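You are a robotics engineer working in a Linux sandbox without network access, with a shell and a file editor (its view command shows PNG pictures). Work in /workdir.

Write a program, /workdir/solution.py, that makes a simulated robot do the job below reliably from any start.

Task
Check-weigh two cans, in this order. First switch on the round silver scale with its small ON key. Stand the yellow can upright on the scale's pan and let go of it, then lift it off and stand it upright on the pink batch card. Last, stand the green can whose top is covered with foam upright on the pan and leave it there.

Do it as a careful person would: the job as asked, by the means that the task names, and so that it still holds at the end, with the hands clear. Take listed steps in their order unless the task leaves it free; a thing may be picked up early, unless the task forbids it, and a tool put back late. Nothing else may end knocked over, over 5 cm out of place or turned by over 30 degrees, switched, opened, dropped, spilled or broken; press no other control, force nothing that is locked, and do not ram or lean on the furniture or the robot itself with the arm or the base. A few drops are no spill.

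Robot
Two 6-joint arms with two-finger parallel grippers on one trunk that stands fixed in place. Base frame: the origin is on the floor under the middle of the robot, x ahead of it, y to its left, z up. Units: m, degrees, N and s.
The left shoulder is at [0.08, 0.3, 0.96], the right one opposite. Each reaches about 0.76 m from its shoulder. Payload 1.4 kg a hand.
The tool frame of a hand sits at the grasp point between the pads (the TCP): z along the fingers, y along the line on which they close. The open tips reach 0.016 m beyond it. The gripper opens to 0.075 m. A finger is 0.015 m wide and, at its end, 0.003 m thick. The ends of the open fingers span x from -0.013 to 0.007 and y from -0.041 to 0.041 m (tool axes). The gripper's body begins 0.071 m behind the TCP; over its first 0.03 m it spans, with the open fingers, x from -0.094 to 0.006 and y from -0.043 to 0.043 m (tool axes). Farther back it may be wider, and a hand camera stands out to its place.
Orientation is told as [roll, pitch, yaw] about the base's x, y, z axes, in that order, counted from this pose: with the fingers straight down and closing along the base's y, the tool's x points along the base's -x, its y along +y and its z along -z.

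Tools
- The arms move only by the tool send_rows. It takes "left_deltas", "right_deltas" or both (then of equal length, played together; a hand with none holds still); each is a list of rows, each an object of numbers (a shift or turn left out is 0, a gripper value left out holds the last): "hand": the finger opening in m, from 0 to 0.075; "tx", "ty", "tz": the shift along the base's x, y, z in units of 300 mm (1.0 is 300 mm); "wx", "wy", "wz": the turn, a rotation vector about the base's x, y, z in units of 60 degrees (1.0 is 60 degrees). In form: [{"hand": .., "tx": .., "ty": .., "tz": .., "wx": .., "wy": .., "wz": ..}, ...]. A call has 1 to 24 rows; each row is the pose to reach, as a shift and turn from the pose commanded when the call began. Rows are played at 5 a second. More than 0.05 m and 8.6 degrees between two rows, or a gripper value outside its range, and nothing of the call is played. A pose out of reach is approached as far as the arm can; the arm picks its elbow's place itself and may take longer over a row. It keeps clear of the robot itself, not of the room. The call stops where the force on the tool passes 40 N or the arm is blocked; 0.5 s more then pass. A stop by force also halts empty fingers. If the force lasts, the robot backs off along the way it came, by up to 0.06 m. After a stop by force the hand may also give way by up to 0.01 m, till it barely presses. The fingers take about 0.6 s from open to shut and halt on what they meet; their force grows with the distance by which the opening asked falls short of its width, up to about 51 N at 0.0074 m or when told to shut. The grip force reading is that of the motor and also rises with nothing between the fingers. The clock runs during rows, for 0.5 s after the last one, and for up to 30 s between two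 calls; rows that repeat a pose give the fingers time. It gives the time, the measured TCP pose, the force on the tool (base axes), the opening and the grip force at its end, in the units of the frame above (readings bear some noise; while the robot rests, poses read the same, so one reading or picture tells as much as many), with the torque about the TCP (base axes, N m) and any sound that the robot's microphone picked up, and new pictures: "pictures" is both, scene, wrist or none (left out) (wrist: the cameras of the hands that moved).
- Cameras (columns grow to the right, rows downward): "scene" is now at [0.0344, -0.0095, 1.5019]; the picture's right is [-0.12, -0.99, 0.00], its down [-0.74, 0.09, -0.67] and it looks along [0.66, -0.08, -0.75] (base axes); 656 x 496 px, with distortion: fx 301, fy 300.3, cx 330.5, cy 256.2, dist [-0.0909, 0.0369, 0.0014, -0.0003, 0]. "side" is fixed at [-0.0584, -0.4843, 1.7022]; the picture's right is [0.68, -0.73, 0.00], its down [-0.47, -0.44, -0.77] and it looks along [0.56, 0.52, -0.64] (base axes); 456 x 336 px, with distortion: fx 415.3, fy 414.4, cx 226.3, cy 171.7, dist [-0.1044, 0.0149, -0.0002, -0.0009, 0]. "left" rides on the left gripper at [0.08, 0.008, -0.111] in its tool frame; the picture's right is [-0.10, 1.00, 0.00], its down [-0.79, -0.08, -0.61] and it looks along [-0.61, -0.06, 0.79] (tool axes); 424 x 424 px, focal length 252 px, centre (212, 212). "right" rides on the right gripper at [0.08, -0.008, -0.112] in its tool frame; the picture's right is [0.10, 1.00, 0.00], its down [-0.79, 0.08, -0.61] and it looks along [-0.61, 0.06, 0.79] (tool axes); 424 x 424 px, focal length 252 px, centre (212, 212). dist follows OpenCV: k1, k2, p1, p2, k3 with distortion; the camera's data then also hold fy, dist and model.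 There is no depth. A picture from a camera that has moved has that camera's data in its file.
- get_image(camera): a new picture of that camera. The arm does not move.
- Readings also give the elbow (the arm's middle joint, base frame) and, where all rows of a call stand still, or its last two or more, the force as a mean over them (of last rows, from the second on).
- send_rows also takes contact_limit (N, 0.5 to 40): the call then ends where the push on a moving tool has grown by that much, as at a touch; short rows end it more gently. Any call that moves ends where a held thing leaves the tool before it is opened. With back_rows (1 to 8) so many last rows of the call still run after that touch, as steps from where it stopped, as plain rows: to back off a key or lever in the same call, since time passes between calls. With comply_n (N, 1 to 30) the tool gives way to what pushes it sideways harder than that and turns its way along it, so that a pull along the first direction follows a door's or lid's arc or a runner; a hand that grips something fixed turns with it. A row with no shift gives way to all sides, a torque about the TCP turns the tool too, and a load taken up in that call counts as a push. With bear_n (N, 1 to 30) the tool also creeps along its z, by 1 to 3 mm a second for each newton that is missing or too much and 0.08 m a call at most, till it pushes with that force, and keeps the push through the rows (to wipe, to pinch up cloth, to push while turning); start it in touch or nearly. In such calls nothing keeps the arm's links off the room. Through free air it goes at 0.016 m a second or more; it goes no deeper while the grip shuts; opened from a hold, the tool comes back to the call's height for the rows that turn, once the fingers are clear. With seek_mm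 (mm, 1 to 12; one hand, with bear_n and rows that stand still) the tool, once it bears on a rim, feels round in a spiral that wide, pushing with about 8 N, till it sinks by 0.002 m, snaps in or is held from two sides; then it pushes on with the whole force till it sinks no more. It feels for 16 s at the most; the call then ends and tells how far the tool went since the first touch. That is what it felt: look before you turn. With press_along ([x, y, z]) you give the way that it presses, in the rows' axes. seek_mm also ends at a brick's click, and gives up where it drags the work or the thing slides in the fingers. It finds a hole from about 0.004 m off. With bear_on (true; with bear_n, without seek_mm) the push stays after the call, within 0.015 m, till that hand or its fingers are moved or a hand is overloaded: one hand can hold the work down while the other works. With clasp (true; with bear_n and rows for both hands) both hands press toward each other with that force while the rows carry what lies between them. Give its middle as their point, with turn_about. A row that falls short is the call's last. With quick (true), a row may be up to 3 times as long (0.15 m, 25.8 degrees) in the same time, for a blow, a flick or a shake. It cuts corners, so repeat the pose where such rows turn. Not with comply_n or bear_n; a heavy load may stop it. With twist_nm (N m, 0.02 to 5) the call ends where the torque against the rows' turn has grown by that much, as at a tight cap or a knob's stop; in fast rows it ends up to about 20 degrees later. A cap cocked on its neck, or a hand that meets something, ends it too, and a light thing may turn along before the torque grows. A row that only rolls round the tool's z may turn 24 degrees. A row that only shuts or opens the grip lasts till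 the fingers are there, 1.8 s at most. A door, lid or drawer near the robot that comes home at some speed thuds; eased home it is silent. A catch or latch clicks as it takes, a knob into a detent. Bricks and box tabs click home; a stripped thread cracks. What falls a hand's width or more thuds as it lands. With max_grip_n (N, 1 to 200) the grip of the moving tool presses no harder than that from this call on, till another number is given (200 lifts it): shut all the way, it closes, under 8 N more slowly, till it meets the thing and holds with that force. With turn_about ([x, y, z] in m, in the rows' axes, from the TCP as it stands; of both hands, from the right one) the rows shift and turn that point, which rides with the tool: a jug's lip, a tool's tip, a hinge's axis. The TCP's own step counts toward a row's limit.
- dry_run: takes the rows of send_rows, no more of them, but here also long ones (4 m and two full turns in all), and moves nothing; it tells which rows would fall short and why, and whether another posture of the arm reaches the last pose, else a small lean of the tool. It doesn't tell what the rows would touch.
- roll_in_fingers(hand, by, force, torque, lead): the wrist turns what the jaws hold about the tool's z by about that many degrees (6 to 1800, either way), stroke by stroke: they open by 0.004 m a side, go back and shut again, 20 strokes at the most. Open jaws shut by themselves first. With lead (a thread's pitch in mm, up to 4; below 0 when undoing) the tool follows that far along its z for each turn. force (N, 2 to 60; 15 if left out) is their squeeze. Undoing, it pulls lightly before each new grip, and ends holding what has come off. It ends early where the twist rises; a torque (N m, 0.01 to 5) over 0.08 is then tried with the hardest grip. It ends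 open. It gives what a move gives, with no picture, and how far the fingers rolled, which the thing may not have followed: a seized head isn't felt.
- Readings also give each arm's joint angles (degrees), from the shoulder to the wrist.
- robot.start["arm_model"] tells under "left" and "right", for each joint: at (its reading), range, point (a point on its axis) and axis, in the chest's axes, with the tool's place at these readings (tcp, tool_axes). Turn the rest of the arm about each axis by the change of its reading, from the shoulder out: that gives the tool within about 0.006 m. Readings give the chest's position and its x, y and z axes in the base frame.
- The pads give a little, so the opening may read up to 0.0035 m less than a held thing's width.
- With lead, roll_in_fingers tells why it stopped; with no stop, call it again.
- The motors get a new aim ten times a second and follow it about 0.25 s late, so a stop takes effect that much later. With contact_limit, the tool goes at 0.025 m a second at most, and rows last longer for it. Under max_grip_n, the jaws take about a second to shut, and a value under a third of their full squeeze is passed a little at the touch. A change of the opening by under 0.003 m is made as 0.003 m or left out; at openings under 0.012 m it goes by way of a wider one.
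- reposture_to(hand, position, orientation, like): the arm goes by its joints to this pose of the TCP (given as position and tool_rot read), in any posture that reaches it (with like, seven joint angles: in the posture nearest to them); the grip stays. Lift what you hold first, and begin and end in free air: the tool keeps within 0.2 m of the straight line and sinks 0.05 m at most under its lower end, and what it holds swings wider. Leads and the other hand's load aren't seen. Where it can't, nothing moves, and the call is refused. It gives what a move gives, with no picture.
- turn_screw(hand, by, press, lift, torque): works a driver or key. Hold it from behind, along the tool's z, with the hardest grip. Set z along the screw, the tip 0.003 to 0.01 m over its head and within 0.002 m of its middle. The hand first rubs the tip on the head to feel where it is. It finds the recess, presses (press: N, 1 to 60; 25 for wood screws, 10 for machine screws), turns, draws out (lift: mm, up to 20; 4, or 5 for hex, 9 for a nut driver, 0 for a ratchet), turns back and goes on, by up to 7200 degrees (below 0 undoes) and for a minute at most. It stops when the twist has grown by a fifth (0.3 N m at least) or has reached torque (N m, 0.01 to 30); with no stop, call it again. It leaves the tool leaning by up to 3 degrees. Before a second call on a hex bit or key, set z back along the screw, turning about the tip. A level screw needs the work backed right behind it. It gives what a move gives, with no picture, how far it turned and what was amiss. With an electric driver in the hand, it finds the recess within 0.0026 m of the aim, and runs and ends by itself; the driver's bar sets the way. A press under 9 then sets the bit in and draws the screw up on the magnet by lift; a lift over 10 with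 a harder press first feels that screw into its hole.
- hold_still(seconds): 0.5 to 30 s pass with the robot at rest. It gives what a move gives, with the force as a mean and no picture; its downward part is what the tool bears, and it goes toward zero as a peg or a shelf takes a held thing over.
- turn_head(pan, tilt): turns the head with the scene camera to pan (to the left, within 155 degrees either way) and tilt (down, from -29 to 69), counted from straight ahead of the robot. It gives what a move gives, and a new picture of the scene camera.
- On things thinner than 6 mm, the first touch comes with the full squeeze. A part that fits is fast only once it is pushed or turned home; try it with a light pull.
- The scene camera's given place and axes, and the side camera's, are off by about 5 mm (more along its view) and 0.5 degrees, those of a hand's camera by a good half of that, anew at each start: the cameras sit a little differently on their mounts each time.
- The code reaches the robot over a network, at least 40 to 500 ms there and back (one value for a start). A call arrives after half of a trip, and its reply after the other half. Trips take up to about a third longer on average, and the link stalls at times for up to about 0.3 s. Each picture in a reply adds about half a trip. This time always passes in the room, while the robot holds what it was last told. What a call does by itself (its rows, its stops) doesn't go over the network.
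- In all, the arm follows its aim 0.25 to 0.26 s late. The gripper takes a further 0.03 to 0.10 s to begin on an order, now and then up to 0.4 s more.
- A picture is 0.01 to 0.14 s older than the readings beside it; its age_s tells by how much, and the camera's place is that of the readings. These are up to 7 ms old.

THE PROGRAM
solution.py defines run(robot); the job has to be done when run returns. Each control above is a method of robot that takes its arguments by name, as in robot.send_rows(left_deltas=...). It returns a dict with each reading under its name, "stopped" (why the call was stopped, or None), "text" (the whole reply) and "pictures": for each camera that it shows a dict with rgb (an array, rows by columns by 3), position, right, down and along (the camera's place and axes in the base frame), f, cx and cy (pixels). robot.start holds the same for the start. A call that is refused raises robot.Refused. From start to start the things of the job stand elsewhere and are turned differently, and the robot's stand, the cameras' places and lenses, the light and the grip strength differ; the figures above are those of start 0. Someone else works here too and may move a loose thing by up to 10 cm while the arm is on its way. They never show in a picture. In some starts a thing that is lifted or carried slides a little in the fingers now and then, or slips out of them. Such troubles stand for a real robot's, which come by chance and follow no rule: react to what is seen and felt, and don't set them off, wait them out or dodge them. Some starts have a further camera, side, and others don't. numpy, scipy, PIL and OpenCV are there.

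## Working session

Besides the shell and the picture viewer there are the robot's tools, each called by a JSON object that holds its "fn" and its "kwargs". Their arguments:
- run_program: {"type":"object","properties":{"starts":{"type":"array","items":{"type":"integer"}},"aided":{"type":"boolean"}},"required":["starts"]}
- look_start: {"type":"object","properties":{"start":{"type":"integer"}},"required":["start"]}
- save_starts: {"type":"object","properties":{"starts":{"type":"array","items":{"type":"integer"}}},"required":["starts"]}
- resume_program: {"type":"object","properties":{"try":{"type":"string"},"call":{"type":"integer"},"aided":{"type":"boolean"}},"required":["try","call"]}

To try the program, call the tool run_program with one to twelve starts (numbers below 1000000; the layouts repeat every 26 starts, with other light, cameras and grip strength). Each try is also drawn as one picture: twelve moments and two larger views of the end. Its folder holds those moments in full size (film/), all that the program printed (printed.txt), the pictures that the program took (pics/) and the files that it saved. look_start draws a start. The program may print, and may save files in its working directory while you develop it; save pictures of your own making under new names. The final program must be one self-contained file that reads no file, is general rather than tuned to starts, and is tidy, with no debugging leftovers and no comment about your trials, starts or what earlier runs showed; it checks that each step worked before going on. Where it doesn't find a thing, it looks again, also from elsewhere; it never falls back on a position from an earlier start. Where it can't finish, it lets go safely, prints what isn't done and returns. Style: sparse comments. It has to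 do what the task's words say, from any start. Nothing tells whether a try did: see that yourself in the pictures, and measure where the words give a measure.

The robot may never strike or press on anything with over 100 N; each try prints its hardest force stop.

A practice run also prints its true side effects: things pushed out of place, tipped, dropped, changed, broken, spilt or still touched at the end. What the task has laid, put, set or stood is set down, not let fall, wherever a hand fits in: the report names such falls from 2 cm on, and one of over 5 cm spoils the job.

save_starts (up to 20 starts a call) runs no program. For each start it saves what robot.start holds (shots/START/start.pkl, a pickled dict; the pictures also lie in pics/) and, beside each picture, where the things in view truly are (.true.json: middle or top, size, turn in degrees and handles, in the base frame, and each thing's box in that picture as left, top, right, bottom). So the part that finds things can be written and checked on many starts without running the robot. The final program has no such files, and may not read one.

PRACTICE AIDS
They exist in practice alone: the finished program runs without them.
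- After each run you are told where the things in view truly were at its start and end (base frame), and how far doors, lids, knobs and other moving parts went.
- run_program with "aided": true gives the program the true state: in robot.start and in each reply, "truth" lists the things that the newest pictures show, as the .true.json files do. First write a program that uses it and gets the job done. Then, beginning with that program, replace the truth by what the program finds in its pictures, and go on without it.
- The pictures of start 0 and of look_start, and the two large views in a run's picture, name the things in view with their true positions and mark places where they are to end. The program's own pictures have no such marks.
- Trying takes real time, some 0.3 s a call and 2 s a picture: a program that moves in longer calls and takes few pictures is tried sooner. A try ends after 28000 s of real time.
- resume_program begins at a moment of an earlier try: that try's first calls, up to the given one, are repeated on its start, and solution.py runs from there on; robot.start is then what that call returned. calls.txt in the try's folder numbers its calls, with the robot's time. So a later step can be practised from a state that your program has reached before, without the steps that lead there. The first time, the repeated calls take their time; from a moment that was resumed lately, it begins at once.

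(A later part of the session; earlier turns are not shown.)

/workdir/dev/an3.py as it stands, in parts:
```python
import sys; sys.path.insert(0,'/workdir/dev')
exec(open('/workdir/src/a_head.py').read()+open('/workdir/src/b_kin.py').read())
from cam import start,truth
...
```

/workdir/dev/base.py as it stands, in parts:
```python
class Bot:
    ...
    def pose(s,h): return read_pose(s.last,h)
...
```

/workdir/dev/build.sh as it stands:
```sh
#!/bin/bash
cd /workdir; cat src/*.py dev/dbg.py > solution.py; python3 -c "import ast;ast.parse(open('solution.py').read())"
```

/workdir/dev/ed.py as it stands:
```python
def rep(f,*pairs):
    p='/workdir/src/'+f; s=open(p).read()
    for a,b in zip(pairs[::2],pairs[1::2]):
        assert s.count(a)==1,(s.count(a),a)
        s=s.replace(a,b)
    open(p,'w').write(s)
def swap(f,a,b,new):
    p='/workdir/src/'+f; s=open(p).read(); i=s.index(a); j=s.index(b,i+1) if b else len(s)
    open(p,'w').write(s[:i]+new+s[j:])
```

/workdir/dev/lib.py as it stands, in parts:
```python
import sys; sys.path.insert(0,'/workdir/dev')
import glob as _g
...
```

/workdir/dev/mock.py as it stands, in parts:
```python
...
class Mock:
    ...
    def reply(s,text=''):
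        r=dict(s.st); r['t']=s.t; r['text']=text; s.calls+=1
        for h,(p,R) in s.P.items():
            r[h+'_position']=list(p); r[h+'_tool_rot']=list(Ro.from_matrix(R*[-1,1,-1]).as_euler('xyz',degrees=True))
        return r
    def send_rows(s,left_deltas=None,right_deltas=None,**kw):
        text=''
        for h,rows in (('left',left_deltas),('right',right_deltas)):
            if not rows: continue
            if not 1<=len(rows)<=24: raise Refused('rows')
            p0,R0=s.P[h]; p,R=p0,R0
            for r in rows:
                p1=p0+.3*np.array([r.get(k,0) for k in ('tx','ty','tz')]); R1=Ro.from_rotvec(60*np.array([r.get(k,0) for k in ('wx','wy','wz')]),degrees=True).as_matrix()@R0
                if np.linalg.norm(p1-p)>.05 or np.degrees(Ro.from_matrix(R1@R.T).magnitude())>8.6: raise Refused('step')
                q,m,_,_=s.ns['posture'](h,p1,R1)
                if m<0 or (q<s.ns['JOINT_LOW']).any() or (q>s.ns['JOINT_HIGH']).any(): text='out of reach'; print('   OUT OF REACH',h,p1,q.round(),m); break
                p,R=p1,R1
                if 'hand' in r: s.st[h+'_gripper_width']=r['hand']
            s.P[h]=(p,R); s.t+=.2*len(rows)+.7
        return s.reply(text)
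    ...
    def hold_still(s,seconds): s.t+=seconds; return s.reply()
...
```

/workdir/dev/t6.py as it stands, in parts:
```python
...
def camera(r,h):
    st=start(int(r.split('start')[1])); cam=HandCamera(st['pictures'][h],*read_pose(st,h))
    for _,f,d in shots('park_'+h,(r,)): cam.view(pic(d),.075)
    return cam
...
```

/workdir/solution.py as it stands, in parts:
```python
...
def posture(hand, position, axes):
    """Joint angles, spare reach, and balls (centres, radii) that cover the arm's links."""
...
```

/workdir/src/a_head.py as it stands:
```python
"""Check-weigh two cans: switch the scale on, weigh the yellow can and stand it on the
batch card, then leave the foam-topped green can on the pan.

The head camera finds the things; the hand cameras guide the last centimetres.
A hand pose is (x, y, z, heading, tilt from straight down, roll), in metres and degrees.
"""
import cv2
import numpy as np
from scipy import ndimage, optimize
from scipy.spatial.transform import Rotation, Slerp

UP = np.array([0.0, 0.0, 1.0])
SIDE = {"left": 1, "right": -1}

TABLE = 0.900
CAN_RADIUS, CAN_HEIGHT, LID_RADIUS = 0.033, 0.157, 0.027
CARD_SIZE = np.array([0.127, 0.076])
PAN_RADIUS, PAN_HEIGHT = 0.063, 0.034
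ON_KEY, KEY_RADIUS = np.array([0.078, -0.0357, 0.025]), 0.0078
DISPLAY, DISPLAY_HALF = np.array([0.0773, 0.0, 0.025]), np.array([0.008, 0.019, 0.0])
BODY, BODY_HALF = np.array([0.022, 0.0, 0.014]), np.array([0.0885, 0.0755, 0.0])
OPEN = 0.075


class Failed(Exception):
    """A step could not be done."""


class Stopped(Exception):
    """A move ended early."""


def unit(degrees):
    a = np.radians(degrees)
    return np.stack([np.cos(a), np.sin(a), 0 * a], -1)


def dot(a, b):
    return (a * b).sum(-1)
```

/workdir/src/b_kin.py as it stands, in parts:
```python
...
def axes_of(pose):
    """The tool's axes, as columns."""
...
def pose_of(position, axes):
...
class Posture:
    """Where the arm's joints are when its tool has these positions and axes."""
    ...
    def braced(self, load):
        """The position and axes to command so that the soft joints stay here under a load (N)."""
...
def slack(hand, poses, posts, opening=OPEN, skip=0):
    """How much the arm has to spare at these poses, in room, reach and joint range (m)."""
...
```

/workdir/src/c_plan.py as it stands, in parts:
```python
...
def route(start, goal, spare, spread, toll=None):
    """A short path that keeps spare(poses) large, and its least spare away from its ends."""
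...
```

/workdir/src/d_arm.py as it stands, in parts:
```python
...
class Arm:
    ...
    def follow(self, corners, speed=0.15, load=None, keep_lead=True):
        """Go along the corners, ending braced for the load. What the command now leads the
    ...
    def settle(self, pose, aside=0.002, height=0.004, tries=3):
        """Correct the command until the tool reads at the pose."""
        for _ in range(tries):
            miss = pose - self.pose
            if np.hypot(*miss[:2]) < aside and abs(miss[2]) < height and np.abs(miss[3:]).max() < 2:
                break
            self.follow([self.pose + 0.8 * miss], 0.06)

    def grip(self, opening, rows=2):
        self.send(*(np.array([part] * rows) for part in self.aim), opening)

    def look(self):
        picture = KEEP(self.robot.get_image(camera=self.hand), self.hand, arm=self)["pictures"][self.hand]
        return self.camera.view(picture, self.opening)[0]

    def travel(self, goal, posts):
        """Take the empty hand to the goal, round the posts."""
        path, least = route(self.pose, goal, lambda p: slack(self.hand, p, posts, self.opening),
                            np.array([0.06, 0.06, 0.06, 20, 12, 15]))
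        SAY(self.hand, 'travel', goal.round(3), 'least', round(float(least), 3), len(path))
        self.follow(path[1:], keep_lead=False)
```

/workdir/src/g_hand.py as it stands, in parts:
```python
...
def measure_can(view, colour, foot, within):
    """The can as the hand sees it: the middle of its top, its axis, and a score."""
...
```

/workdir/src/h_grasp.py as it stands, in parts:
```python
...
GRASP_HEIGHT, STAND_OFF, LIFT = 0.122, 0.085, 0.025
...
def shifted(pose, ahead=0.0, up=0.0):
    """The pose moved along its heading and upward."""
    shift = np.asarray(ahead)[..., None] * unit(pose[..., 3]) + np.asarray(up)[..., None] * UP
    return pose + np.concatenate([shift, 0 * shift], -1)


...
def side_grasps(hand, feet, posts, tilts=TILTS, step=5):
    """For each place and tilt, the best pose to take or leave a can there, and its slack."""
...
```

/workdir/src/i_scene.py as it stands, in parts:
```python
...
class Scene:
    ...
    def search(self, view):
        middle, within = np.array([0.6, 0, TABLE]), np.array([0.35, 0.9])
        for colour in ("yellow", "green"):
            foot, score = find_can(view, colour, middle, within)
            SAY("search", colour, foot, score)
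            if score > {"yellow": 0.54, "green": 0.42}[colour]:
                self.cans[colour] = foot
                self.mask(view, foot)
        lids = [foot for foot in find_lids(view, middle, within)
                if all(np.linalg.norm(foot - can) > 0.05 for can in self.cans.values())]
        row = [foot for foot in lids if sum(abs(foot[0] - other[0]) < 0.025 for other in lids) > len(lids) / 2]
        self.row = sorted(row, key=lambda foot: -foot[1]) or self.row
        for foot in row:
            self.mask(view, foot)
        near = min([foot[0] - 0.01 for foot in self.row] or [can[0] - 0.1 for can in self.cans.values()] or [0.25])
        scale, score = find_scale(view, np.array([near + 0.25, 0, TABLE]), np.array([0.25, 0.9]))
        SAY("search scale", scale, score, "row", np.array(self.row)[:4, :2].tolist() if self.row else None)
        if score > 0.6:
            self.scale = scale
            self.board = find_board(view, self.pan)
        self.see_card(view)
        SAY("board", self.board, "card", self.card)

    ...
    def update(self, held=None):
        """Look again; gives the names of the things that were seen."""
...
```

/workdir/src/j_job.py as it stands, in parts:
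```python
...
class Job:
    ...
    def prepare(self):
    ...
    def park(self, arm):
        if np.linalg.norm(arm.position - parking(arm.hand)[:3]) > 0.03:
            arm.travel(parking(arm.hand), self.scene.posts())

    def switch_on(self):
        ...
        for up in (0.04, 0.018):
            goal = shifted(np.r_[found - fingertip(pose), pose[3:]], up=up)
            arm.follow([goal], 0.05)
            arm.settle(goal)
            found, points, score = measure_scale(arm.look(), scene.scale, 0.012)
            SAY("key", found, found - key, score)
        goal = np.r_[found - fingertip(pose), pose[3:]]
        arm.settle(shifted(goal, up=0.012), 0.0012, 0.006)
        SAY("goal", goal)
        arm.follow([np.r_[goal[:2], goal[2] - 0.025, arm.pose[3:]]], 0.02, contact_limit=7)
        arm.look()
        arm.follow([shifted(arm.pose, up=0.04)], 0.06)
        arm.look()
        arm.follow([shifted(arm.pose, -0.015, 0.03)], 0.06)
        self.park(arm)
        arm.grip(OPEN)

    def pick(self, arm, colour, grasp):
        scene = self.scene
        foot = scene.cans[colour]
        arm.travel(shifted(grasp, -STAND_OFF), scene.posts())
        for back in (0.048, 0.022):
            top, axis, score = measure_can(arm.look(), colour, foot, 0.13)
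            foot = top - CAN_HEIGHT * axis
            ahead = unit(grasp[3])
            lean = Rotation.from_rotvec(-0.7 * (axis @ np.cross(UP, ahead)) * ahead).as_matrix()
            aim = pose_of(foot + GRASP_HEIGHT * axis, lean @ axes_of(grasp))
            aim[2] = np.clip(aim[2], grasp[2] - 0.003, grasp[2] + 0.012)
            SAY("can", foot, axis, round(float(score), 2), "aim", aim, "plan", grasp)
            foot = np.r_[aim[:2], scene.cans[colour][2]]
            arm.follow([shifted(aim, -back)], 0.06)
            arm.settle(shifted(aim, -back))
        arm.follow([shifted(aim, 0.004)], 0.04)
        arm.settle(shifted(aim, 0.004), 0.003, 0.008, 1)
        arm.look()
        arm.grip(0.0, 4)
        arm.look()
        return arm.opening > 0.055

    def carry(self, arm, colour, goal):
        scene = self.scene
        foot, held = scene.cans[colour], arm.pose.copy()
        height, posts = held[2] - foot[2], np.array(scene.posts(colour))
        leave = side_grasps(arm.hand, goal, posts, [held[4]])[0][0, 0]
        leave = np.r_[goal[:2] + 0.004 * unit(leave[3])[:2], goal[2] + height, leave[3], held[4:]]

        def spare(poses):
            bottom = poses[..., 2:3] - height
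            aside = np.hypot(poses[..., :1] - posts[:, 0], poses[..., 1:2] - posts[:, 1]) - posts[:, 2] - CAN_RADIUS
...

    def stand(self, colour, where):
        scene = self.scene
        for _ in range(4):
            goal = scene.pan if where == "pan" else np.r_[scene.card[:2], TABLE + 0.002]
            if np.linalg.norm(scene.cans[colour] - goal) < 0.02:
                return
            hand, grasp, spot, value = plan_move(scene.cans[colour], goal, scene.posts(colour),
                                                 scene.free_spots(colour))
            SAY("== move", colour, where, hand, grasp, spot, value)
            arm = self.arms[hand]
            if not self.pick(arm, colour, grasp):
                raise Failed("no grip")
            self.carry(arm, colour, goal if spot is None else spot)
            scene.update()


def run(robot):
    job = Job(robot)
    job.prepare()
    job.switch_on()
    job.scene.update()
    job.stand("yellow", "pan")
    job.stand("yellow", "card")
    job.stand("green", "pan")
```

```bash
cd /workdir && cat > dev/dbg.py <<'E'


import pickle as _pk, time as _tm
np.set_printoptions(precision=4, suppress=True, linewidth=200)
_N=[0]
def SAY(*a):
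    with open('log.txt','a') as f: print(*[round(float(x),4) if isinstance(x,(float,np.floating)) else x for x in a],file=f)
def LOG(arm, rows):
    r=arm.reply
    extra=[l for l in r['text'].split('\n') if not l.startswith(('t:','left_','right_','chest','head pan','truth')) and 'joints allow' not in l]
    p,A=arm.posture.braced(arm.load)
    res=(pose_of(*arm.aim)-pose_of(p,A))*[1e3,1e3,1e3,1,1,1]
    f=lambda v:' '.join('%d'%round(x) for x in v)
    SAY(f"   [{r['t']:.0f}{arm.hand[0]}{len(rows)}]",f(arm.pose*[1e3,1e3,1e3,1,1,1]),'| res',f(res),'| L%.1f'%arm.load,'F',f(r[arm.hand+'_force']),'w%.1f'%(arm.opening*1000),'STOP' if r['stopped'] else '',extra or '')
_T={}
def KEEP(reply, tag, arm=None, arms=None):
    d=dict(reply); d['pictures']={c:dict(p) for c,p in (reply.get('pictures') or {}).items()}
    d['arms']={a.hand:dict(position=a.position,axes=a.axes,opening=a.opening,shift=a.camera.shift) for a in ([arm] if arm else arms.values())}
    _pk.dump(d,open(f'r{_N[0]:03d}_{tag}.pkl','wb'))
    T=[]
    for t in reply.get('truth') or []:
        if t['name'] in ('pilsner can','foamy dark ale can','batch card','scale pan'):
            s=f"{t['name'][:5]} {[round(1000*x) for x in t['centre']]} {t['tilt']}"
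            if _T.get(t['name'])!=s: T.append(s)
            _T[t['name']]=s
    SAY('   pic',_N[0],tag,'; '.join(T)); _N[0]+=1
    return reply
E
python3 - <<'E'
import sys; sys.path.insert(0,'/workdir/dev')
from ed import *
swap('j_job.py','''        SAY("goal", goal)''','    def stand(','''        SAY("goal", goal)
        arm.follow([np.r_[arm.pose[:2], goal[2] - 0.002, arm.pose[3:]]], 0.03)
        arm.follow([arm.pose], 0.04, load=-PRESS)
        arm.follow([shifted(arm.pose, up=0.02)], 0.08, load=0)
        arm.follow([shifted(goal, -0.015, 0.06)], 0.06)
        arm.look()
        self.park(arm)
        arm.grip(OPEN)

    def can_in_hand(self, arm, colour, foot):
        """Where the can's axis passes the fingers, from the TCP: ahead, and to the side."""
        top, axis, score = measure_can(arm.look(), colour, foot, 0.02)
        offset = top - arm.position
        depth = offset @ axis
        offset -= depth * axis
        SAY("  in hand", (np.array([offset @ unit(arm.pose[3]), offset @ arm.axes[:, 1], depth]) * 1000).round(1), round(float(score), 2))
        return offset @ unit(arm.pose[3]), offset @ arm.axes[:, 1]

    def pick(self, arm, colour, grasp):
        scene = self.scene
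        foot = scene.cans[colour]
        arm.travel(shifted(grasp, -STAND_OFF), scene.posts())
        for back in (0.048, 0.022, 0):
            top, axis, score = measure_can(arm.look(), colour, foot, 0.13)
            foot = top - CAN_HEIGHT * axis
            ahead = unit(grasp[3])
            lean = Rotation.from_rotvec(-0.7 * (axis @ np.cross(UP, ahead)) * ahead).as_matrix()
            aim = pose_of(foot + GRASP_HEIGHT * axis, lean @ axes_of(grasp))
            aim[2] = np.clip(aim[2], grasp[2] - 0.003, grasp[2] + 0.012)
            SAY("can", foot, axis, round(float(score), 2), "aim", aim)
            foot = np.r_[aim[:2], scene.cans[colour][2]]
            arm.follow([shifted(aim, -back)], 0.05)
            arm.settle(shifted(aim, -back), tries=2)
        arm.grip(0.0, 4)
        self.can_in_hand(arm, colour, foot)
        return arm.opening > 0.055

    def carry(self, arm, colour, goal):
        scene = self.scene
        foot, held = scene.cans[colour], arm.pose.copy()
        height, posts = held[2] - foot[2], np.array(scene.posts(colour))
        beyond = (held[:3] - foot) @ unit(held[3])
        SAY("beyond", beyond, (held[:3] - foot) @ unit(held[3] + 90))
        leave = side_grasps(arm.hand, goal, posts, [held[4]])[0][0, 0]
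        leave = shifted(np.r_[goal[:2], goal[2] + height, leave[3], held[4:]], beyond)

        def spare(poses):
            bottom = poses[..., 2:3] - height
            aside = np.hypot(poses[..., :1] - posts[:, 0], poses[..., 1:2] - posts[:, 1]) - posts[:, 2] - CAN_RADIUS
            room = np.maximum(aside, 1.6 * (bottom - posts[:, 3])).min(-1)
            return np.min([room, 1.6 * (bottom[..., 0] - TABLE), slack(arm.hand, poses, posts, 0.066)], 0)

        start, end = shifted(held, up=LIFT), shifted(leave, up=LIFT)
        path, least = route(start, end, spare, np.array([0.05, 0.05, 0.025, 15, 0, 0]),
                            lambda poses: (poses[..., 2] - height - TABLE - LIFT).clip(0) / 0.05)
        SAY("carry", path[:, :4].round(3).tolist(), least)
        arm.follow([held], 0.06, load=CAN_WEIGHT, keep_lead=False)
        arm.follow([start], 0.04)
        arm.settle(start, 0.006, 0.006)
        arm.look()
        arm.follow(path[1:], 0.08)
        arm.settle(end, 0.003, 0.008)
        arm.look()
        scene.cans[colour] = goal + LIFT * UP
        scene.update(colour)
        SAY("leave", leave)
        arm.follow([shifted(leave, up=-0.008)], 0.025)
        arm.look()
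        arm.follow([shifted(leave, up=-0.004)], 0.04, load=0, keep_lead=False)
        arm.follow([arm.pose], 0.04, keep_lead=False)
        self.can_in_hand(arm, colour, goal)
        arm.grip(OPEN, 3)
        scene.cans[colour] = goal
        for _ in range(2):
            _, aside = self.can_in_hand(arm, colour, goal)
            if abs(aside) < 0.0025:
                break
            arm.follow([arm.pose + np.r_[np.clip(aside, -0.005, 0.005) * unit(arm.pose[3] + 90), 0, 0, 0]], 0.03)
        clear = shifted(arm.pose, -0.016, 0.04)
        arm.follow([clear, shifted(clear, -0.06)], 0.05)
        arm.look()
        self.park(arm)

''')
rep('a_head.py','OPEN = 0.075\n','OPEN = 0.075\nCAN_WEIGHT, PRESS = 4.8, 6.0\n')
rep('i_scene.py','''SAY("search scale", scale, score, "row", np.array(self.row)[:4, :2].tolist() if self.row else None)''','''SAY("search scale", scale, score, "row", np.array(self.row)[:2, :2].round(3).tolist() if self.row else None)''')
E
sed -i "s/q,m,_,_=s.ns\['posture'\](h,p1,R1)/P=s.ns['Posture'](h,p1,R1); q,m=P.angles,P.spare_reach/" dev/mock.py; dev/build.sh
```

```text
(no output)
```

{"fn": "run_program", "kwargs": {"starts": [0], "aided": true}}

```text
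start 0: the program crashed; ended at 4 s after 2 calls; force stops 0; side effects: none; picture: runs/008_start0/film.png
truly, at the start (base frame, m): scale power key middle [0.576, -0.295, 0.924], slid to -0.0 (shut 0.0, open 0.002); pilsner can middle [0.398, 0.083, 0.978], turned -63.0 degrees; scale pan top [0.552, -0.213, 0.934], turned -90.0 degrees; batch card middle [0.546, 0.028, 0.901], turned -127.0 degrees; foamy dark ale can middle [0.541, 0.199, 0.978], turned 24.0 degrees; can tab middle [0.39, -0.482, 1.054], turned to -0.0 degrees (shut 0.0, open 85.0); can tab middle [0.39, -0.406, 1.054], turned to -0.0 degrees (shut 0.0, open 85.0); dark ale can middle [0.4, -0.479, 0.979], turned 26.0 degrees; dark ale can middle [0.398, -0.4, 0.978], turned 38.0 degrees; can tab middle [0.408, -0.548, 1.054], turned to -0.0 degrees (shut 0.0, open 85.0); dark ale can middle [0.401, -0.556, 0.979], turned -74.0 degrees; can tab middle [0.378, -0.321, 1.054], turned to -0.0 degrees (shut 0.0, open 85.0); dark ale can middle [0.386, -0.329, 0.978], turned 5.0 degrees; can tab middle [0.391, -0.627, 1.054], turned to -0.0 degrees (shut 0.0, open 85.0); can tab middle [0.408, 0.088, 1.054], turned to -0.0 degrees (shut 0.0, open 85.0); dark ale can middle [0.4, -0.623, 0.979], turned 172.0 degrees
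truly, at the end (base frame, m): scale power key middle [0.576, -0.295, 0.924], slid to -0.0 (shut 0.0, open 0.002); pilsner can middle [0.398, 0.083, 0.978], turned -63.0 degrees; scale pan top [0.552, -0.213, 0.934], turned -90.0 degrees; batch card middle [0.546, 0.028, 0.901], turned -127.0 degrees; foamy dark ale can middle [0.541, 0.199, 0.978], turned 24.0 degrees; can tab middle [0.39, -0.482, 1.054], turned to -0.0 degrees (shut 0.0, open 85.0); can tab middle [0.39, -0.406, 1.054], turned to -0.0 degrees (shut 0.0, open 85.0); dark ale can middle [0.4, -0.479, 0.979], turned 26.0 degrees; dark ale can middle [0.398, -0.4, 0.978], turned 38.0 degrees; can tab middle [0.408, -0.548, 1.054], turned to -0.0 degrees (shut 0.0, open 85.0); dark ale can middle [0.401, -0.556, 0.979], turned -74.0 degrees; can tab middle [0.378, -0.321, 1.054], turned to -0.0 degrees (shut 0.0, open 85.0); dark ale can middle [0.386, -0.329, 0.978], turned 5.0 degrees; can tab middle [0.391, -0.627, 1.054], turned to -0.0 degrees (shut 0.0, open 85.0); dark ale can middle [0.4, -0.623, 0.979], turned 172.0 degrees; can tab middle [0.4, -0.267, 1.054], turned to -0.0 degrees (shut 0.0, open 85.0)
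truly, parts that move: scale power key slides from 0 (shut) to 2 (open) mm: -0 at the start, -0 to -0 on the way, -0 at the end; can tab turns from 0 (shut) to 85 (open) degrees: -0 at the start, -0 to -0 on the way, -0 at the end; can tab turns from 0 (shut) to 85 (open) degrees: -0 at the start, -0 to -0 on the way, -0 at the end; can tab turns from 0 (shut) to 85 (open) degrees: -0 at the start, -0 to -0 on the way, -0 at the end; can tab turns from 0 (shut) to 85 (open) degrees: -0 at the start, -0 to -0 on the way, -0 at the end; can tab turns from 0 (shut) to 85 (open) degrees: -0 at the start, -0 to -0 on the way, -0 at the end; can tab turns from 0 (shut) to 85 (open) degrees: -0 at the start, -0 to -0 on the way, -0 at the end; can tab turns from 0 (shut) to 85 (open) degrees: -0 at the start, -0 to -0 on the way, -0 at the end
Traceback (most recent call last):
  File "solution.py", line 1083, in run
    job.prepare()
    ~~~~~~~~~~~^^
  File "solution.py", line 950, in prepare
    arm.look()
    ~~~~~~~~^^
  File "solution.py", line 274, in look
    picture = KEEP(self.robot.get_image(camera=self.hand), self.hand, arm=self)["pictures"][self.hand]
              ~~~~^^^^^^^^^^^^^^^^^^^^^^^^^^^^^^^^^^^^^^^^^^^^^^^^^^^^^^^^^^^^^
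  File "solution.py", line 1111, in KEEP
    s=f"{t['name'][:5]} {[round(1000*x) for x in t['centre']]} {t['tilt']}"
                                                 ~^^^^^^^^^^
KeyError: 'centre'
```

```bash
cd /workdir && sed -i "s/for x in t\['centre'\]\]} {t\['tilt'\]}/for x in t.get('centre') or t.get('top')]} {t.get('tilt')}/" dev/dbg.py && dev/build.sh && timeout 500 python3 dev/mock.py 0 2>&1 | tail -5; tail -3 /tmp/mock/log.txt | cut -c1-200
```

```text
    job.stand("yellow", "pan")
    ~~~~~~~~~^^^^^^^^^^^^^^^^^
  File "/workdir/solution.py", line 1076, in stand
    raise Failed("no grip")
<run_path>.Failed: no grip
   [46r4] 443 89 1022 38 65 0 | res 0 0 0 0 0 0 | L0.0 F -1 1 -1 w0.0  ['']
   pic 12 right 
  in hand [10.1 -7.7 35. ] -0.0
```

{"fn": "run_program", "kwargs": {"starts": [0], "aided": true}}

```text
start 0: the program ran to its end; ended at 194 s after 120 calls; force stops 0; side effects: none; picture: runs/009_start0/film.png
truly, at the start (base frame, m): scale power key middle [0.576, -0.295, 0.924], slid to -0.0 (shut 0.0, open 0.002); pilsner can middle [0.398, 0.083, 0.978], turned -63.0 degrees; scale pan top [0.552, -0.213, 0.934], turned -90.0 degrees; batch card middle [0.546, 0.028, 0.901], turned -127.0 degrees; foamy dark ale can middle [0.541, 0.199, 0.978], turned 24.0 degrees; can tab middle [0.39, -0.482, 1.054], turned to -0.0 degrees (shut 0.0, open 85.0); can tab middle [0.39, -0.406, 1.054], turned to -0.0 degrees (shut 0.0, open 85.0); dark ale can middle [0.4, -0.479, 0.979], turned 26.0 degrees; dark ale can middle [0.398, -0.4, 0.978], turned 38.0 degrees; can tab middle [0.408, -0.548, 1.054], turned to -0.0 degrees (shut 0.0, open 85.0); dark ale can middle [0.401, -0.556, 0.979], turned -74.0 degrees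; can tab middle [0.378, -0.321, 1.054], turned to -0.0 degrees (shut 0.0, open 85.0); dark ale can middle [0.386, -0.329, 0.978], turned 5.0 degrees; can tab middle [0.391, -0.627, 1.054], turned to -0.0 degrees (shut 0.0, open 85.0); can tab middle [0.408, 0.088, 1.054], turned to -0.0 degrees (shut 0.0, open 85.0); dark ale can middle [0.4, -0.623, 0.979], turned 172.0 degrees
truly, at the end (base frame, m): scale power key middle [0.576, -0.295, 0.924], slid to -0.0 (shut 0.0, open 0.002); pilsner can middle [0.547, 0.034, 0.981], turned -91.0 degrees; scale pan top [0.552, -0.213, 0.934], turned -90.0 degrees; batch card middle [0.546, 0.028, 0.901], turned -127.0 degrees; foamy dark ale can middle [0.558, -0.21, 1.012], turned -56.0 degrees; can tab middle [0.39, -0.482, 1.054], turned to -0.0 degrees (shut 0.0, open 85.0); can tab middle [0.39, -0.406, 1.054], turned to -0.0 degrees (shut 0.0, open 85.0); can tab middle [0.408, -0.548, 1.054], turned to -0.0 degrees (shut 0.0, open 85.0); can tab middle [0.378, -0.321, 1.054], turned to -0.0 degrees (shut 0.0, open 85.0); dark ale can middle [0.4, -0.479, 0.979], turned 26.0 degrees; dark ale can middle [0.398, -0.4, 0.978], turned 38.0 degrees; can tab middle [0.391, -0.627, 1.054], turned to -0.0 degrees (shut 0.0, open 85.0); dark ale can middle [0.401, -0.556, 0.979], turned -74.0 degrees; dark ale can middle [0.386, -0.329, 0.978], turned 5.0 degrees; can tab middle [0.4, -0.267, 1.054], turned to -0.0 degrees (shut 0.0, open 85.0); dark ale can middle [0.4, -0.623, 0.979], turned 172.0 degrees
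truly, parts that move: scale power key slides from 0 (shut) to 2 (open) mm: -0 at the start, -0 to 0.8 on the way, -0 at the end; can tab turns from 0 (shut) to 85 (open) degrees: -0 at the start, -0 to -0 on the way, -0 at the end; can tab turns from 0 (shut) to 85 (open) degrees: -0 at the start, -0 to -0 on the way, -0 at the end; can tab turns from 0 (shut) to 85 (open) degrees: -0 at the start, -0 to -0 on the way, -0 at the end; can tab turns from 0 (shut) to 85 (open) degrees: -0 at the start, -0 to -0 on the way, -0 at the end; can tab turns from 0 (shut) to 85 (open) degrees: -0 at the start, -0 to -0 on the way, -0 at the end; can tab turns from 0 (shut) to 85 (open) degrees: -0 at the start, -0 to -0 on the way, -0 at the end; can tab turns from 0 (shut) to 85 (open) degrees: -0 at the start, -0 to -0 on the way, -0 at the end
```

```bash
cd /workdir && sed -n '/^press/,$p' runs/009_start0/log.txt | cut -c1-170
```

```text
press right [  0.5806  -0.2918   0.94     0.      20.     -90.    ] 0.0312
   [14r2] 241 -460 1150 -35 50 0 | res -1 -1 0 0 0 0 | L0.0 F 0 0 0 w0.0  
right travel [  0.566  -0.292   1.015   0.     20.    -90.   ] least 0.03 5
   [20r24] 565 -294 1019 0 21 -90 | res 1 2 -4 0 -1 0 | L0.0 F -7 -1 -3 w0.0  
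   pic 4 right 
key [ 0.5802 -0.2938  0.9264] [-0.0058 -0.005   0.0014] 0.9691
   [23r6] 574 -294 984 -4 20 -89 | res 1 0 -6 -1 0 -1 | L0.0 F 5 1 3 w0.0  
   [24r2] 575 -295 982 -5 20 -90 | res 1 -1 -7 -1 0 -1 | L0.0 F 0 0 0 w0.0  
   pic 5 right 
key [ 0.579  -0.2954  0.9251] [-0.0012 -0.0016  0.0001] 0.9243
   [26r5] 573 -297 946 -6 19 -91 | res 1 -1 6 -1 1 0 | L0.0 F 6 1 2 w0.0  
   [27r3] 574 -297 954 -5 20 -90 | res 1 -2 8 0 1 0 | L0.0 F 5 1 1 w0.0  
   [28r2] 572 -298 955 -5 20 -90 | res 2 -2 10 0 1 0 | L0.0 F 1 1 0 w0.0  
   pic 6 right 
key [ 0.5792 -0.2971  0.9275] [-0.001  -0.0033  0.0025] 0.9154
   [30r2] 573 -299 956 -5 20 -90 | res 2 -2 9 0 2 0 | L0.0 F 2 1 -1 w0.0  
goal [  0.5735  -0.2996   0.9425  -5.      20.     -90.    ]
   [31r5] 574 -299 944 -5 20 -90 | res 0 -2 5 0 1 0 | L0.0 F 6 2 1 w0.0  
   [33r7] 573 -298 940 -4 20 -89 | res 2 -3 8 -2 1 -2 | L-6.0 F 2 0 4 w0.0  ['heard: click']
   [35r6] 575 -301 969 -5 21 -89 | res 0 0 0 0 0 -1 | L0.0 F -6 1 -2 w0.0  
   [37r5] 560 -299 993 -6 19 -91 | res -1 0 9 0 1 0 | L0.0 F 1 -1 -2 w0.0  
   pic 7 right 
right travel [  0.24  -0.46   1.15 -35.    50.     0.  ] least 0.037 5
   [43r24] 241 -460 1152 -35 50 0 | res -1 0 -2 0 0 0 | L0.0 F 2 0 2 w0.0  
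   [45r2] 241 -460 1152 -35 50 0 | res -1 0 -2 0 0 0 | L0.0 F 2 0 0 w75.0  
   pic 8 scene 
  see yellow [0.4011 0.0836 0.9   ] 0.64 None 0.0
  see green [0.5396 0.2028 0.9   ] 0.6 None 0.0
  card [ 0.5467  0.0291 52.5395] 0.9861
== move yellow pan right [ 0.4011  0.0836  1.022  38.3555 65.      0.    ] None 0.0291
right travel [ 0.334  0.031  1.022 38.356 65.     0.   ] least 0.044 2
   [50r23] 334 27 1020 38 65 0 | res 1 4 2 1 0 0 | L0.0 F -2 -2 -2 w75.0  
   pic 9 right 
can [0.4026 0.0922 0.9057] [-0.0115  0.0016  0.9999] 0.85 aim [ 0.4012  0.0924  1.0277 38.1981 65.0005 -0.3726]
   [53r7] 363 66 1030 39 66 0 | res 1 1 -1 0 0 0 | L0.0 F -3 -2 -2 w75.0  
   [54r2] 364 65 1031 39 66 0 | res 0 -2 -4 0 -1 0 | L0.0 F 0 0 0 w75.0  
   [55r2] 364 64 1029 38 65 0 | res 0 -2 -4 0 -1 -1 | L0.0 F 0 1 0 w75.0  
   pic 10 right 
can [0.4036 0.087  0.906 ] [0.0055 0.0112 0.9999] 0.8 aim [ 0.4043  0.0884  1.028  38.255  65.0002 -0.2379]
   [57r5] 386 72 1025 38 64 -1 | res 1 1 -1 0 0 0 | L0.0 F -4 -6 -2 w75.0  
   [58r2] 386 73 1026 38 65 -1 | res 2 3 1 0 0 0 | L0.0 F -2 -3 0 w75.0  
   [59r2] 388 75 1029 38 65 0 | res 1 2 -1 0 0 0 | L0.0 F -2 -2 -2 w75.0  
   pic 11 right 
can [0.4026 0.0855 0.9033] [-0.0151  0.0035  0.9999] 0.77 aim [ 0.4008  0.0859  1.0253 38.13   65.001  -0.5338]
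   [61r4] 399 86 1025 38 65 0 | res 2 2 0 0 0 0 | L0.0 F -6 -5 -1 w75.0  
   [63r4] 400 86 1025 38 65 0 | res 1 2 -1 0 0 0 | L0.0 F -1 -1 1 w65.0  
   pic 12 right pilsn [398, 84, 979] 0
  in hand [ 0.6  0.  39.4] 0.7
beyond 0.0006 0.0022
carry [[0.4, 0.086, 1.05, 38.137], [0.452, 0.019, 1.048, 17.754], [0.482, -0.03, 1.052, -2.878], [0.508, -0.104, 1.083, -23.975], [0.556, -0.212, 1.084, -39.885]] 0.0294
   [66r6] 400 86 1027 38 65 0 | res 0 0 -2 0 0 0 | L4.8 F 0 0 -5 w65.0  
   [68r5] 400 86 1040 38 64 -1 | res 0 -1 9 0 1 0 | L4.8 F 0 0 -6 w65.0  
   [68r2] 400 86 1046 38 64 0 | res -1 -2 11 0 1 0 | L4.8 F 1 -1 -8 w65.0  
   pic 13 right pilsn [397, 83, 997] 1
   [73r17] 484 -48 1071 -7 66 1 | res 3 -1 0 -1 0 0 | L4.8 F -3 -2 -7 w65.0  
   [77r16] 554 -211 1097 -39 65 1 | res 1 -2 -2 -1 0 0 | L4.8 F -6 -3 -8 w65.0  
   [78r3] 555 -213 1090 -40 65 0 | res 2 -1 -4 -1 0 -1 | L4.8 F 3 3 -3 w65.0  
   pic 14 right pilsn [556, -209, 1044] 2
   pic 15 scene 
  see green [0.5401 0.203  0.9   ] 0.61 None 0.0
  card [ 0.5455  0.0291 53.4729] 0.9985
leave [  0.5564  -0.2119   1.0592 -39.885   64.9015  -0.2811]
   [81r11] 560 -213 1058 -40 66 0 | res -1 -1 -12 0 -1 -1 | L4.8 F 4 3 2 w65.0  
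   pic 16 right pilsn [561, -210, 1013] 1
   [83r6] 560 -212 1057 -40 66 0 | res -3 1 -2 0 -1 0 | L0.0 F 2 1 0 w65.0  
   [84r2] 560 -213 1057 -40 66 0 | res 0 0 0 0 0 0 | L0.0 F 1 0 1 w65.0  
   pic 17 right 
  in hand [ 1.5  0.8 39. ] 0.69
   [87r3] 560 -212 1057 -40 66 0 | res 0 0 0 0 0 0 | L0.0 F -1 0 0 w75.0  
   pic 18 right pilsn [562, -210, 1012] 0
  in hand [ 3.7  3.5 38.2] 0.73
   [88r2] 561 -211 1059 -40 66 0 | res 1 1 -2 0 0 0 | L0.0 F -4 -3 -2 w75.0  
   pic 19 right 
  in hand [ 1.1  2.3 29.5] 0.72
   [92r14] 507 -159 1092 -40 65 0 | res -3 -2 5 0 0 0 | L0.0 F 4 3 2 w75.0  
   pic 20 right 
right travel [  0.24  -0.46   1.15 -35.    50.     0.  ] least 0.027 5
   [97r18] 241 -462 1148 -35 50 0 | res -1 2 2 0 0 0 | L0.0 F -1 1 -3 w75.0  
   pic 21 scene 
  see yellow [ 0.5976 -0.224   0.9   ] 0.63 [ 0.5659 -0.212   0.934 ] 0.62
  see green [0.5383 0.2027 0.9   ] 0.6 None 0.0
  card [ 0.5466  0.0298 53.38  ] 0.9945
== move yellow card right [  0.5659  -0.212    1.056  -40.1376  65.       0.    ] None 0.0294
right travel [  0.501  -0.157   1.056 -40.138  65.      0.   ] least 0.038 5
   [103r19] 500 -158 1058 -40 65 0 | res 1 1 -2 0 0 0 | L0.0 F -3 -5 -3 w75.0  
   pic 22 right 
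can [ 0.564  -0.2108  0.9304] [ 0.0343 -0.0127  0.9993] 0.84 aim [  0.5682  -0.2124   1.053  -40.3692  65.001   -0.548 ]
   [105r6] 528 -182 1053 -41 65 -1 | res 4 2 -2 0 0 0 | L0.0 F -5 -2 -1 w75.0  
   [106r2] 532 -181 1054 -40 65 -1 | res 3 2 -3 0 0 0 | L0.0 F -4 -2 -2 w75.0  
   pic 23 right 
can [ 0.5641 -0.2125  0.9305] [ 0.0168 -0.0039  0.9999] 0.81 aim [  0.5661  -0.213    1.053  -40.2848  65.0004  -0.3484]
   [108r5] 548 -197 1052 -41 65 -1 | res 4 0 -2 1 0 1 | L0.0 F -6 -3 -1 w75.0  
   pic 24 right 
can [ 0.5624 -0.2132  0.9306] [0.0213 0.0054 0.9998] 0.77 aim [  0.565   -0.2125   1.053  -40.4721  65.0021  -0.7915]
   [110r4] 565 -213 1053 -40 65 -1 | res 4 1 -2 0 0 0 | L0.0 F -5 -2 -1 w75.0  
   [112r4] 566 -213 1053 -40 65 -1 | res 3 1 -3 0 0 0 | L0.0 F -5 -1 0 w64.9  
   pic 25 right pilsn [563, -209, 1012] 1
  in hand [-2.2  0.2 41.9] 0.68
beyond 0.0004 -0.001
carry [[0.566, -0.213, 1.078, -40.248], [0.57, -0.146, 1.077, -34.468], [0.569, -0.085, 1.076, -21.157], [0.563, -0.026, 1.05, -5.847], [0.547, 0.03, 1.046, 9.127]] 0.029
   [115r5] 566 -212 1055 -40 65 -1 | res 0 0 -2 0 0 0 | L4.8 F -2 -1 -4 w64.9  
   [116r5] 563 -214 1079 -40 65 0 | res 2 0 -2 0 0 0 | L4.8 F -5 -3 -8 w64.9  
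   pic 26 right pilsn [562, -210, 1036] 0
   [122r22] 550 29 1038 8 64 -1 | res -2 1 7 1 1 0 | L4.8 F 2 2 -4 w64.8  
   [123r2] 548 32 1042 9 64 -1 | res -2 -1 10 1 1 1 | L4.8 F 6 5 -4 w64.8  
   pic 27 right pilsn [543, 30, 990] 2
   pic 28 scene 
  see green [0.5381 0.203  0.9   ] 0.62 None 0.0
  card [ 0.5455  0.0292 56.4836] 0.3754
leave [ 0.5469  0.0298  1.0214  9.1272 64.7081 -0.6617]
   [126r9] 550 32 1032 10 67 1 | res -4 -2 -10 0 -1 -1 | L4.8 F 4 3 -1 w64.8  
   pic 29 right pilsn [546, 32, 981] 2
   [129r10] 549 32 1030 10 67 0 | res -2 -2 -12 -1 -2 -1 | L0.0 F -3 -2 0 w64.8  
   [130r3] 549 32 1030 10 67 0 | res 0 0 0 0 0 0 | L0.0 F 0 1 0 w64.8  
   pic 30 right pilsn [546, 32, 981] 1
  in hand [-0.9  0.8 42.7] 0.71
   [132r3] 549 32 1030 10 67 0 | res 0 0 0 0 0 0 | L0.0 F 0 0 0 w74.8  
   pic 31 right pilsn [547, 34, 981] 0
  in hand [ 2.1  2.2 33.7] 0.74
   [136r14] 476 20 1065 10 66 0 | res -2 -1 5 0 1 1 | L0.0 F 4 2 2 w74.8  
   pic 32 right 
right travel [  0.24  -0.46   1.15 -35.    50.     0.  ] least 0.031 2
   [142r24] 241 -461 1148 -35 50 0 | res -1 1 2 0 0 0 | L0.0 F 1 1 -3 w74.8  
   pic 33 scene 
  see yellow [0.5507 0.0349 0.9   ] 0.72 None 0.0
  see green [0.5402 0.2039 0.9   ] 0.63 None 0.0
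  card [ 0.5445  0.0289 54.678 ] 0.4579
== move green pan right [ 0.5402  0.2039  1.022  36.3764 80.      0.    ] None 0.0277
right travel [ 0.472  0.153  1.022 36.376 80.     0.   ] least 0.031 2
   [146r15] 355 -155 1089 1 65 0 | res 1 1 -3 0 0 0 | L0.0 F 0 -1 1 w74.8  
   [150r15] 472 148 1024 36 80 0 | res -1 5 -2 1 0 0 | L0.0 F -3 -5 0 w74.8  
   pic 34 right 
can [0.5527 0.2122 0.9136] [-0.0642 -0.0241  0.9976] 0.54 aim [ 0.5449  0.2092  1.034  36.2446 80.0009 -0.7592]
   [153r8] 504 185 1037 37 81 -1 | res 2 1 -5 0 -1 0 | L0.0 F -8 -8 -3 w74.8  
   [154r2] 505 183 1034 37 80 -1 | res 2 -1 -5 0 -1 0 | L0.0 F -4 -3 -1 w74.8  
   [155r2] 507 181 1034 36 80 -1 | res 2 -1 -5 0 -1 0 | L0.0 F -1 0 -1 w74.8  
   pic 35 right 
can [0.5468 0.2016 0.9083] [-0.0343 -0.0286  0.999 ] 0.5 aim [ 0.5426  0.1981  1.0301 36.3953 80.      0.1086]
   [157r4] 525 184 1030 36 80 0 | res 2 0 -6 0 -1 0 | L0.0 F -1 -1 0 w74.8  
   pic 36 right 
can [0.5496 0.2031 0.9124] [-0.006   0.0101  0.9999] 0.52 aim [ 0.5489  0.2044  1.034  36.2938 80.0003 -0.4756]
   [159r5] 548 204 1035 36 80 0 | res 2 1 -7 0 -1 0 | L0.0 F -8 -6 -1 w74.8  
   [161r4] 550 203 1036 36 80 0 | res 1 1 -8 0 -1 0 | L0.0 F -1 -2 1 w64.3  
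   pic 37 right foamy [541, 200, 979] 0
  in hand [-5.8  0.8 29.3] 0.47
beyond 0.0071 -0.006
carry [[0.55, 0.203, 1.061, 36.085], [0.458, 0.124, 1.059, 26.481], [0.447, -0.02, 1.061, -11.789], [0.491, -0.1, 1.092, -33.271], [0.561, -0.217, 1.095, -44.885]] 0.0318
   [164r9] 550 203 1039 36 80 0 | res 0 1 -3 0 0 0 | L4.8 F -3 -3 -5 w64.3  
   [166r5] 549 203 1060 36 80 0 | res 1 0 -2 0 -1 0 | L4.8 F -10 -11 -8 w64.3  
   pic 38 right foamy [541, 200, 999] 0
   [171r22] 450 2 1054 -6 79 -1 | res -1 -4 4 -1 0 0 | L4.8 F 3 4 -3 w64.3  
   [176r21] 559 -216 1095 -45 80 0 | res 3 0 -2 0 0 0 | L4.8 F -3 -2 -6 w64.3  
   pic 39 right foamy [554, -209, 1045] 2
   pic 40 scene 
  see yellow [0.5493 0.0343 0.9   ] 0.71 None 0.0
  card [ 0.5435  0.0287 54.3024] 0.4453
leave [  0.561   -0.2165   1.0698 -44.885   80.0015  -0.1763]
   [179r10] 561 -216 1068 -45 80 0 | res 3 0 -9 0 -1 -1 | L4.8 F -1 2 -4 w64.3  
   pic 41 right foamy [557, -208, 1018] 2
   [181r6] 561 -215 1062 -44 80 -1 | res 0 -2 4 0 0 0 | L0.0 F -2 -1 -2 w64.2  
   [182r2] 561 -214 1062 -44 80 -1 | res 0 -1 0 0 0 0 | L0.0 F -1 -1 -1 w64.2  
   pic 42 right foamy [557, -208, 1013] 1
  in hand [-9.8  1.4 24. ] 0.51
   [185r3] 561 -214 1062 -44 80 -1 | res 0 -1 0 0 0 0 | L0.0 F -1 0 -1 w75.0  
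   pic 43 right foamy [558, -210, 1012] 0
  in hand [-7.3  1.  23. ] 0.51
   [189r14] 509 -163 1096 -44 79 -1 | res -2 1 6 0 0 1 | L0.0 F 0 -1 -1 w75.0  
   pic 44 right 
right travel [  0.24  -0.46   1.15 -35.    50.     0.  ] least 0.029 5
   [194r19] 241 -460 1150 -35 50 0 | res -1 0 0 0 0 0 | L0.0 F 0 1 -3 w75.0  
   pic 45 scene 
  see yellow [0.5469 0.0343 0.9   ] 0.71 None 0.0
  see green [ 0.5954 -0.2223  0.9   ] 0.61 [ 0.5587 -0.2076  0.934 ] 0.68
  card [ 0.5438  0.0287 54.6731] 0.4657
```

```bash
cd /workdir
python3 - <<'E'
import sys; sys.path.insert(0,'/workdir/dev')
from ed import *
swap('j_job.py','def run(robot):',None,'''def run(robot):
    job = Job(robot)
    job.prepare()
    try:
        job.switch_on()
        job.scene.update()
        job.stand("yellow", "pan")
        job.stand("yellow", "card")
        job.stand("green", "pan")
    except (Stopped, Failed) as error:
        print(repr(error))
        robot.hold_still(seconds=2)
        job.scene.update()
''')
E
dev/build.sh
cat > dev/sm.py <<'E'
import sys,re,glob
# short summary of logs
for pat in sys.argv[1:]:
  for r in sorted(glob.glob('/workdir/runs/'+pat+'*')):
    print('#####',r.split('/')[-1]); out=[]
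    for l in open(r+'/log.txt'):
        l=l.rstrip()
        if l.startswith('   ['):
            if 'STOP' in l or l.count('[')>1: out.append('\n'+l.strip()[:330]+'\n')
        elif l.startswith('   pic'):
            t=l.split(None,3)
            if len(t)>3: out.append('p%s:%s'%(t[1],re.sub(r'[\[\],]','',t[3]).replace('pilsn','Y').replace('foamy','G').replace('batch','C').replace('scale','S').replace(' None','')))
        elif l.startswith('=='): out.append('\n'+re.sub(r'\s+',' ',l)[:120])
        elif l.startswith('!'): out.append('\n'+l[:200]+'\n')
    print(' | '.join(out))
E
```

```text
(no output)
```

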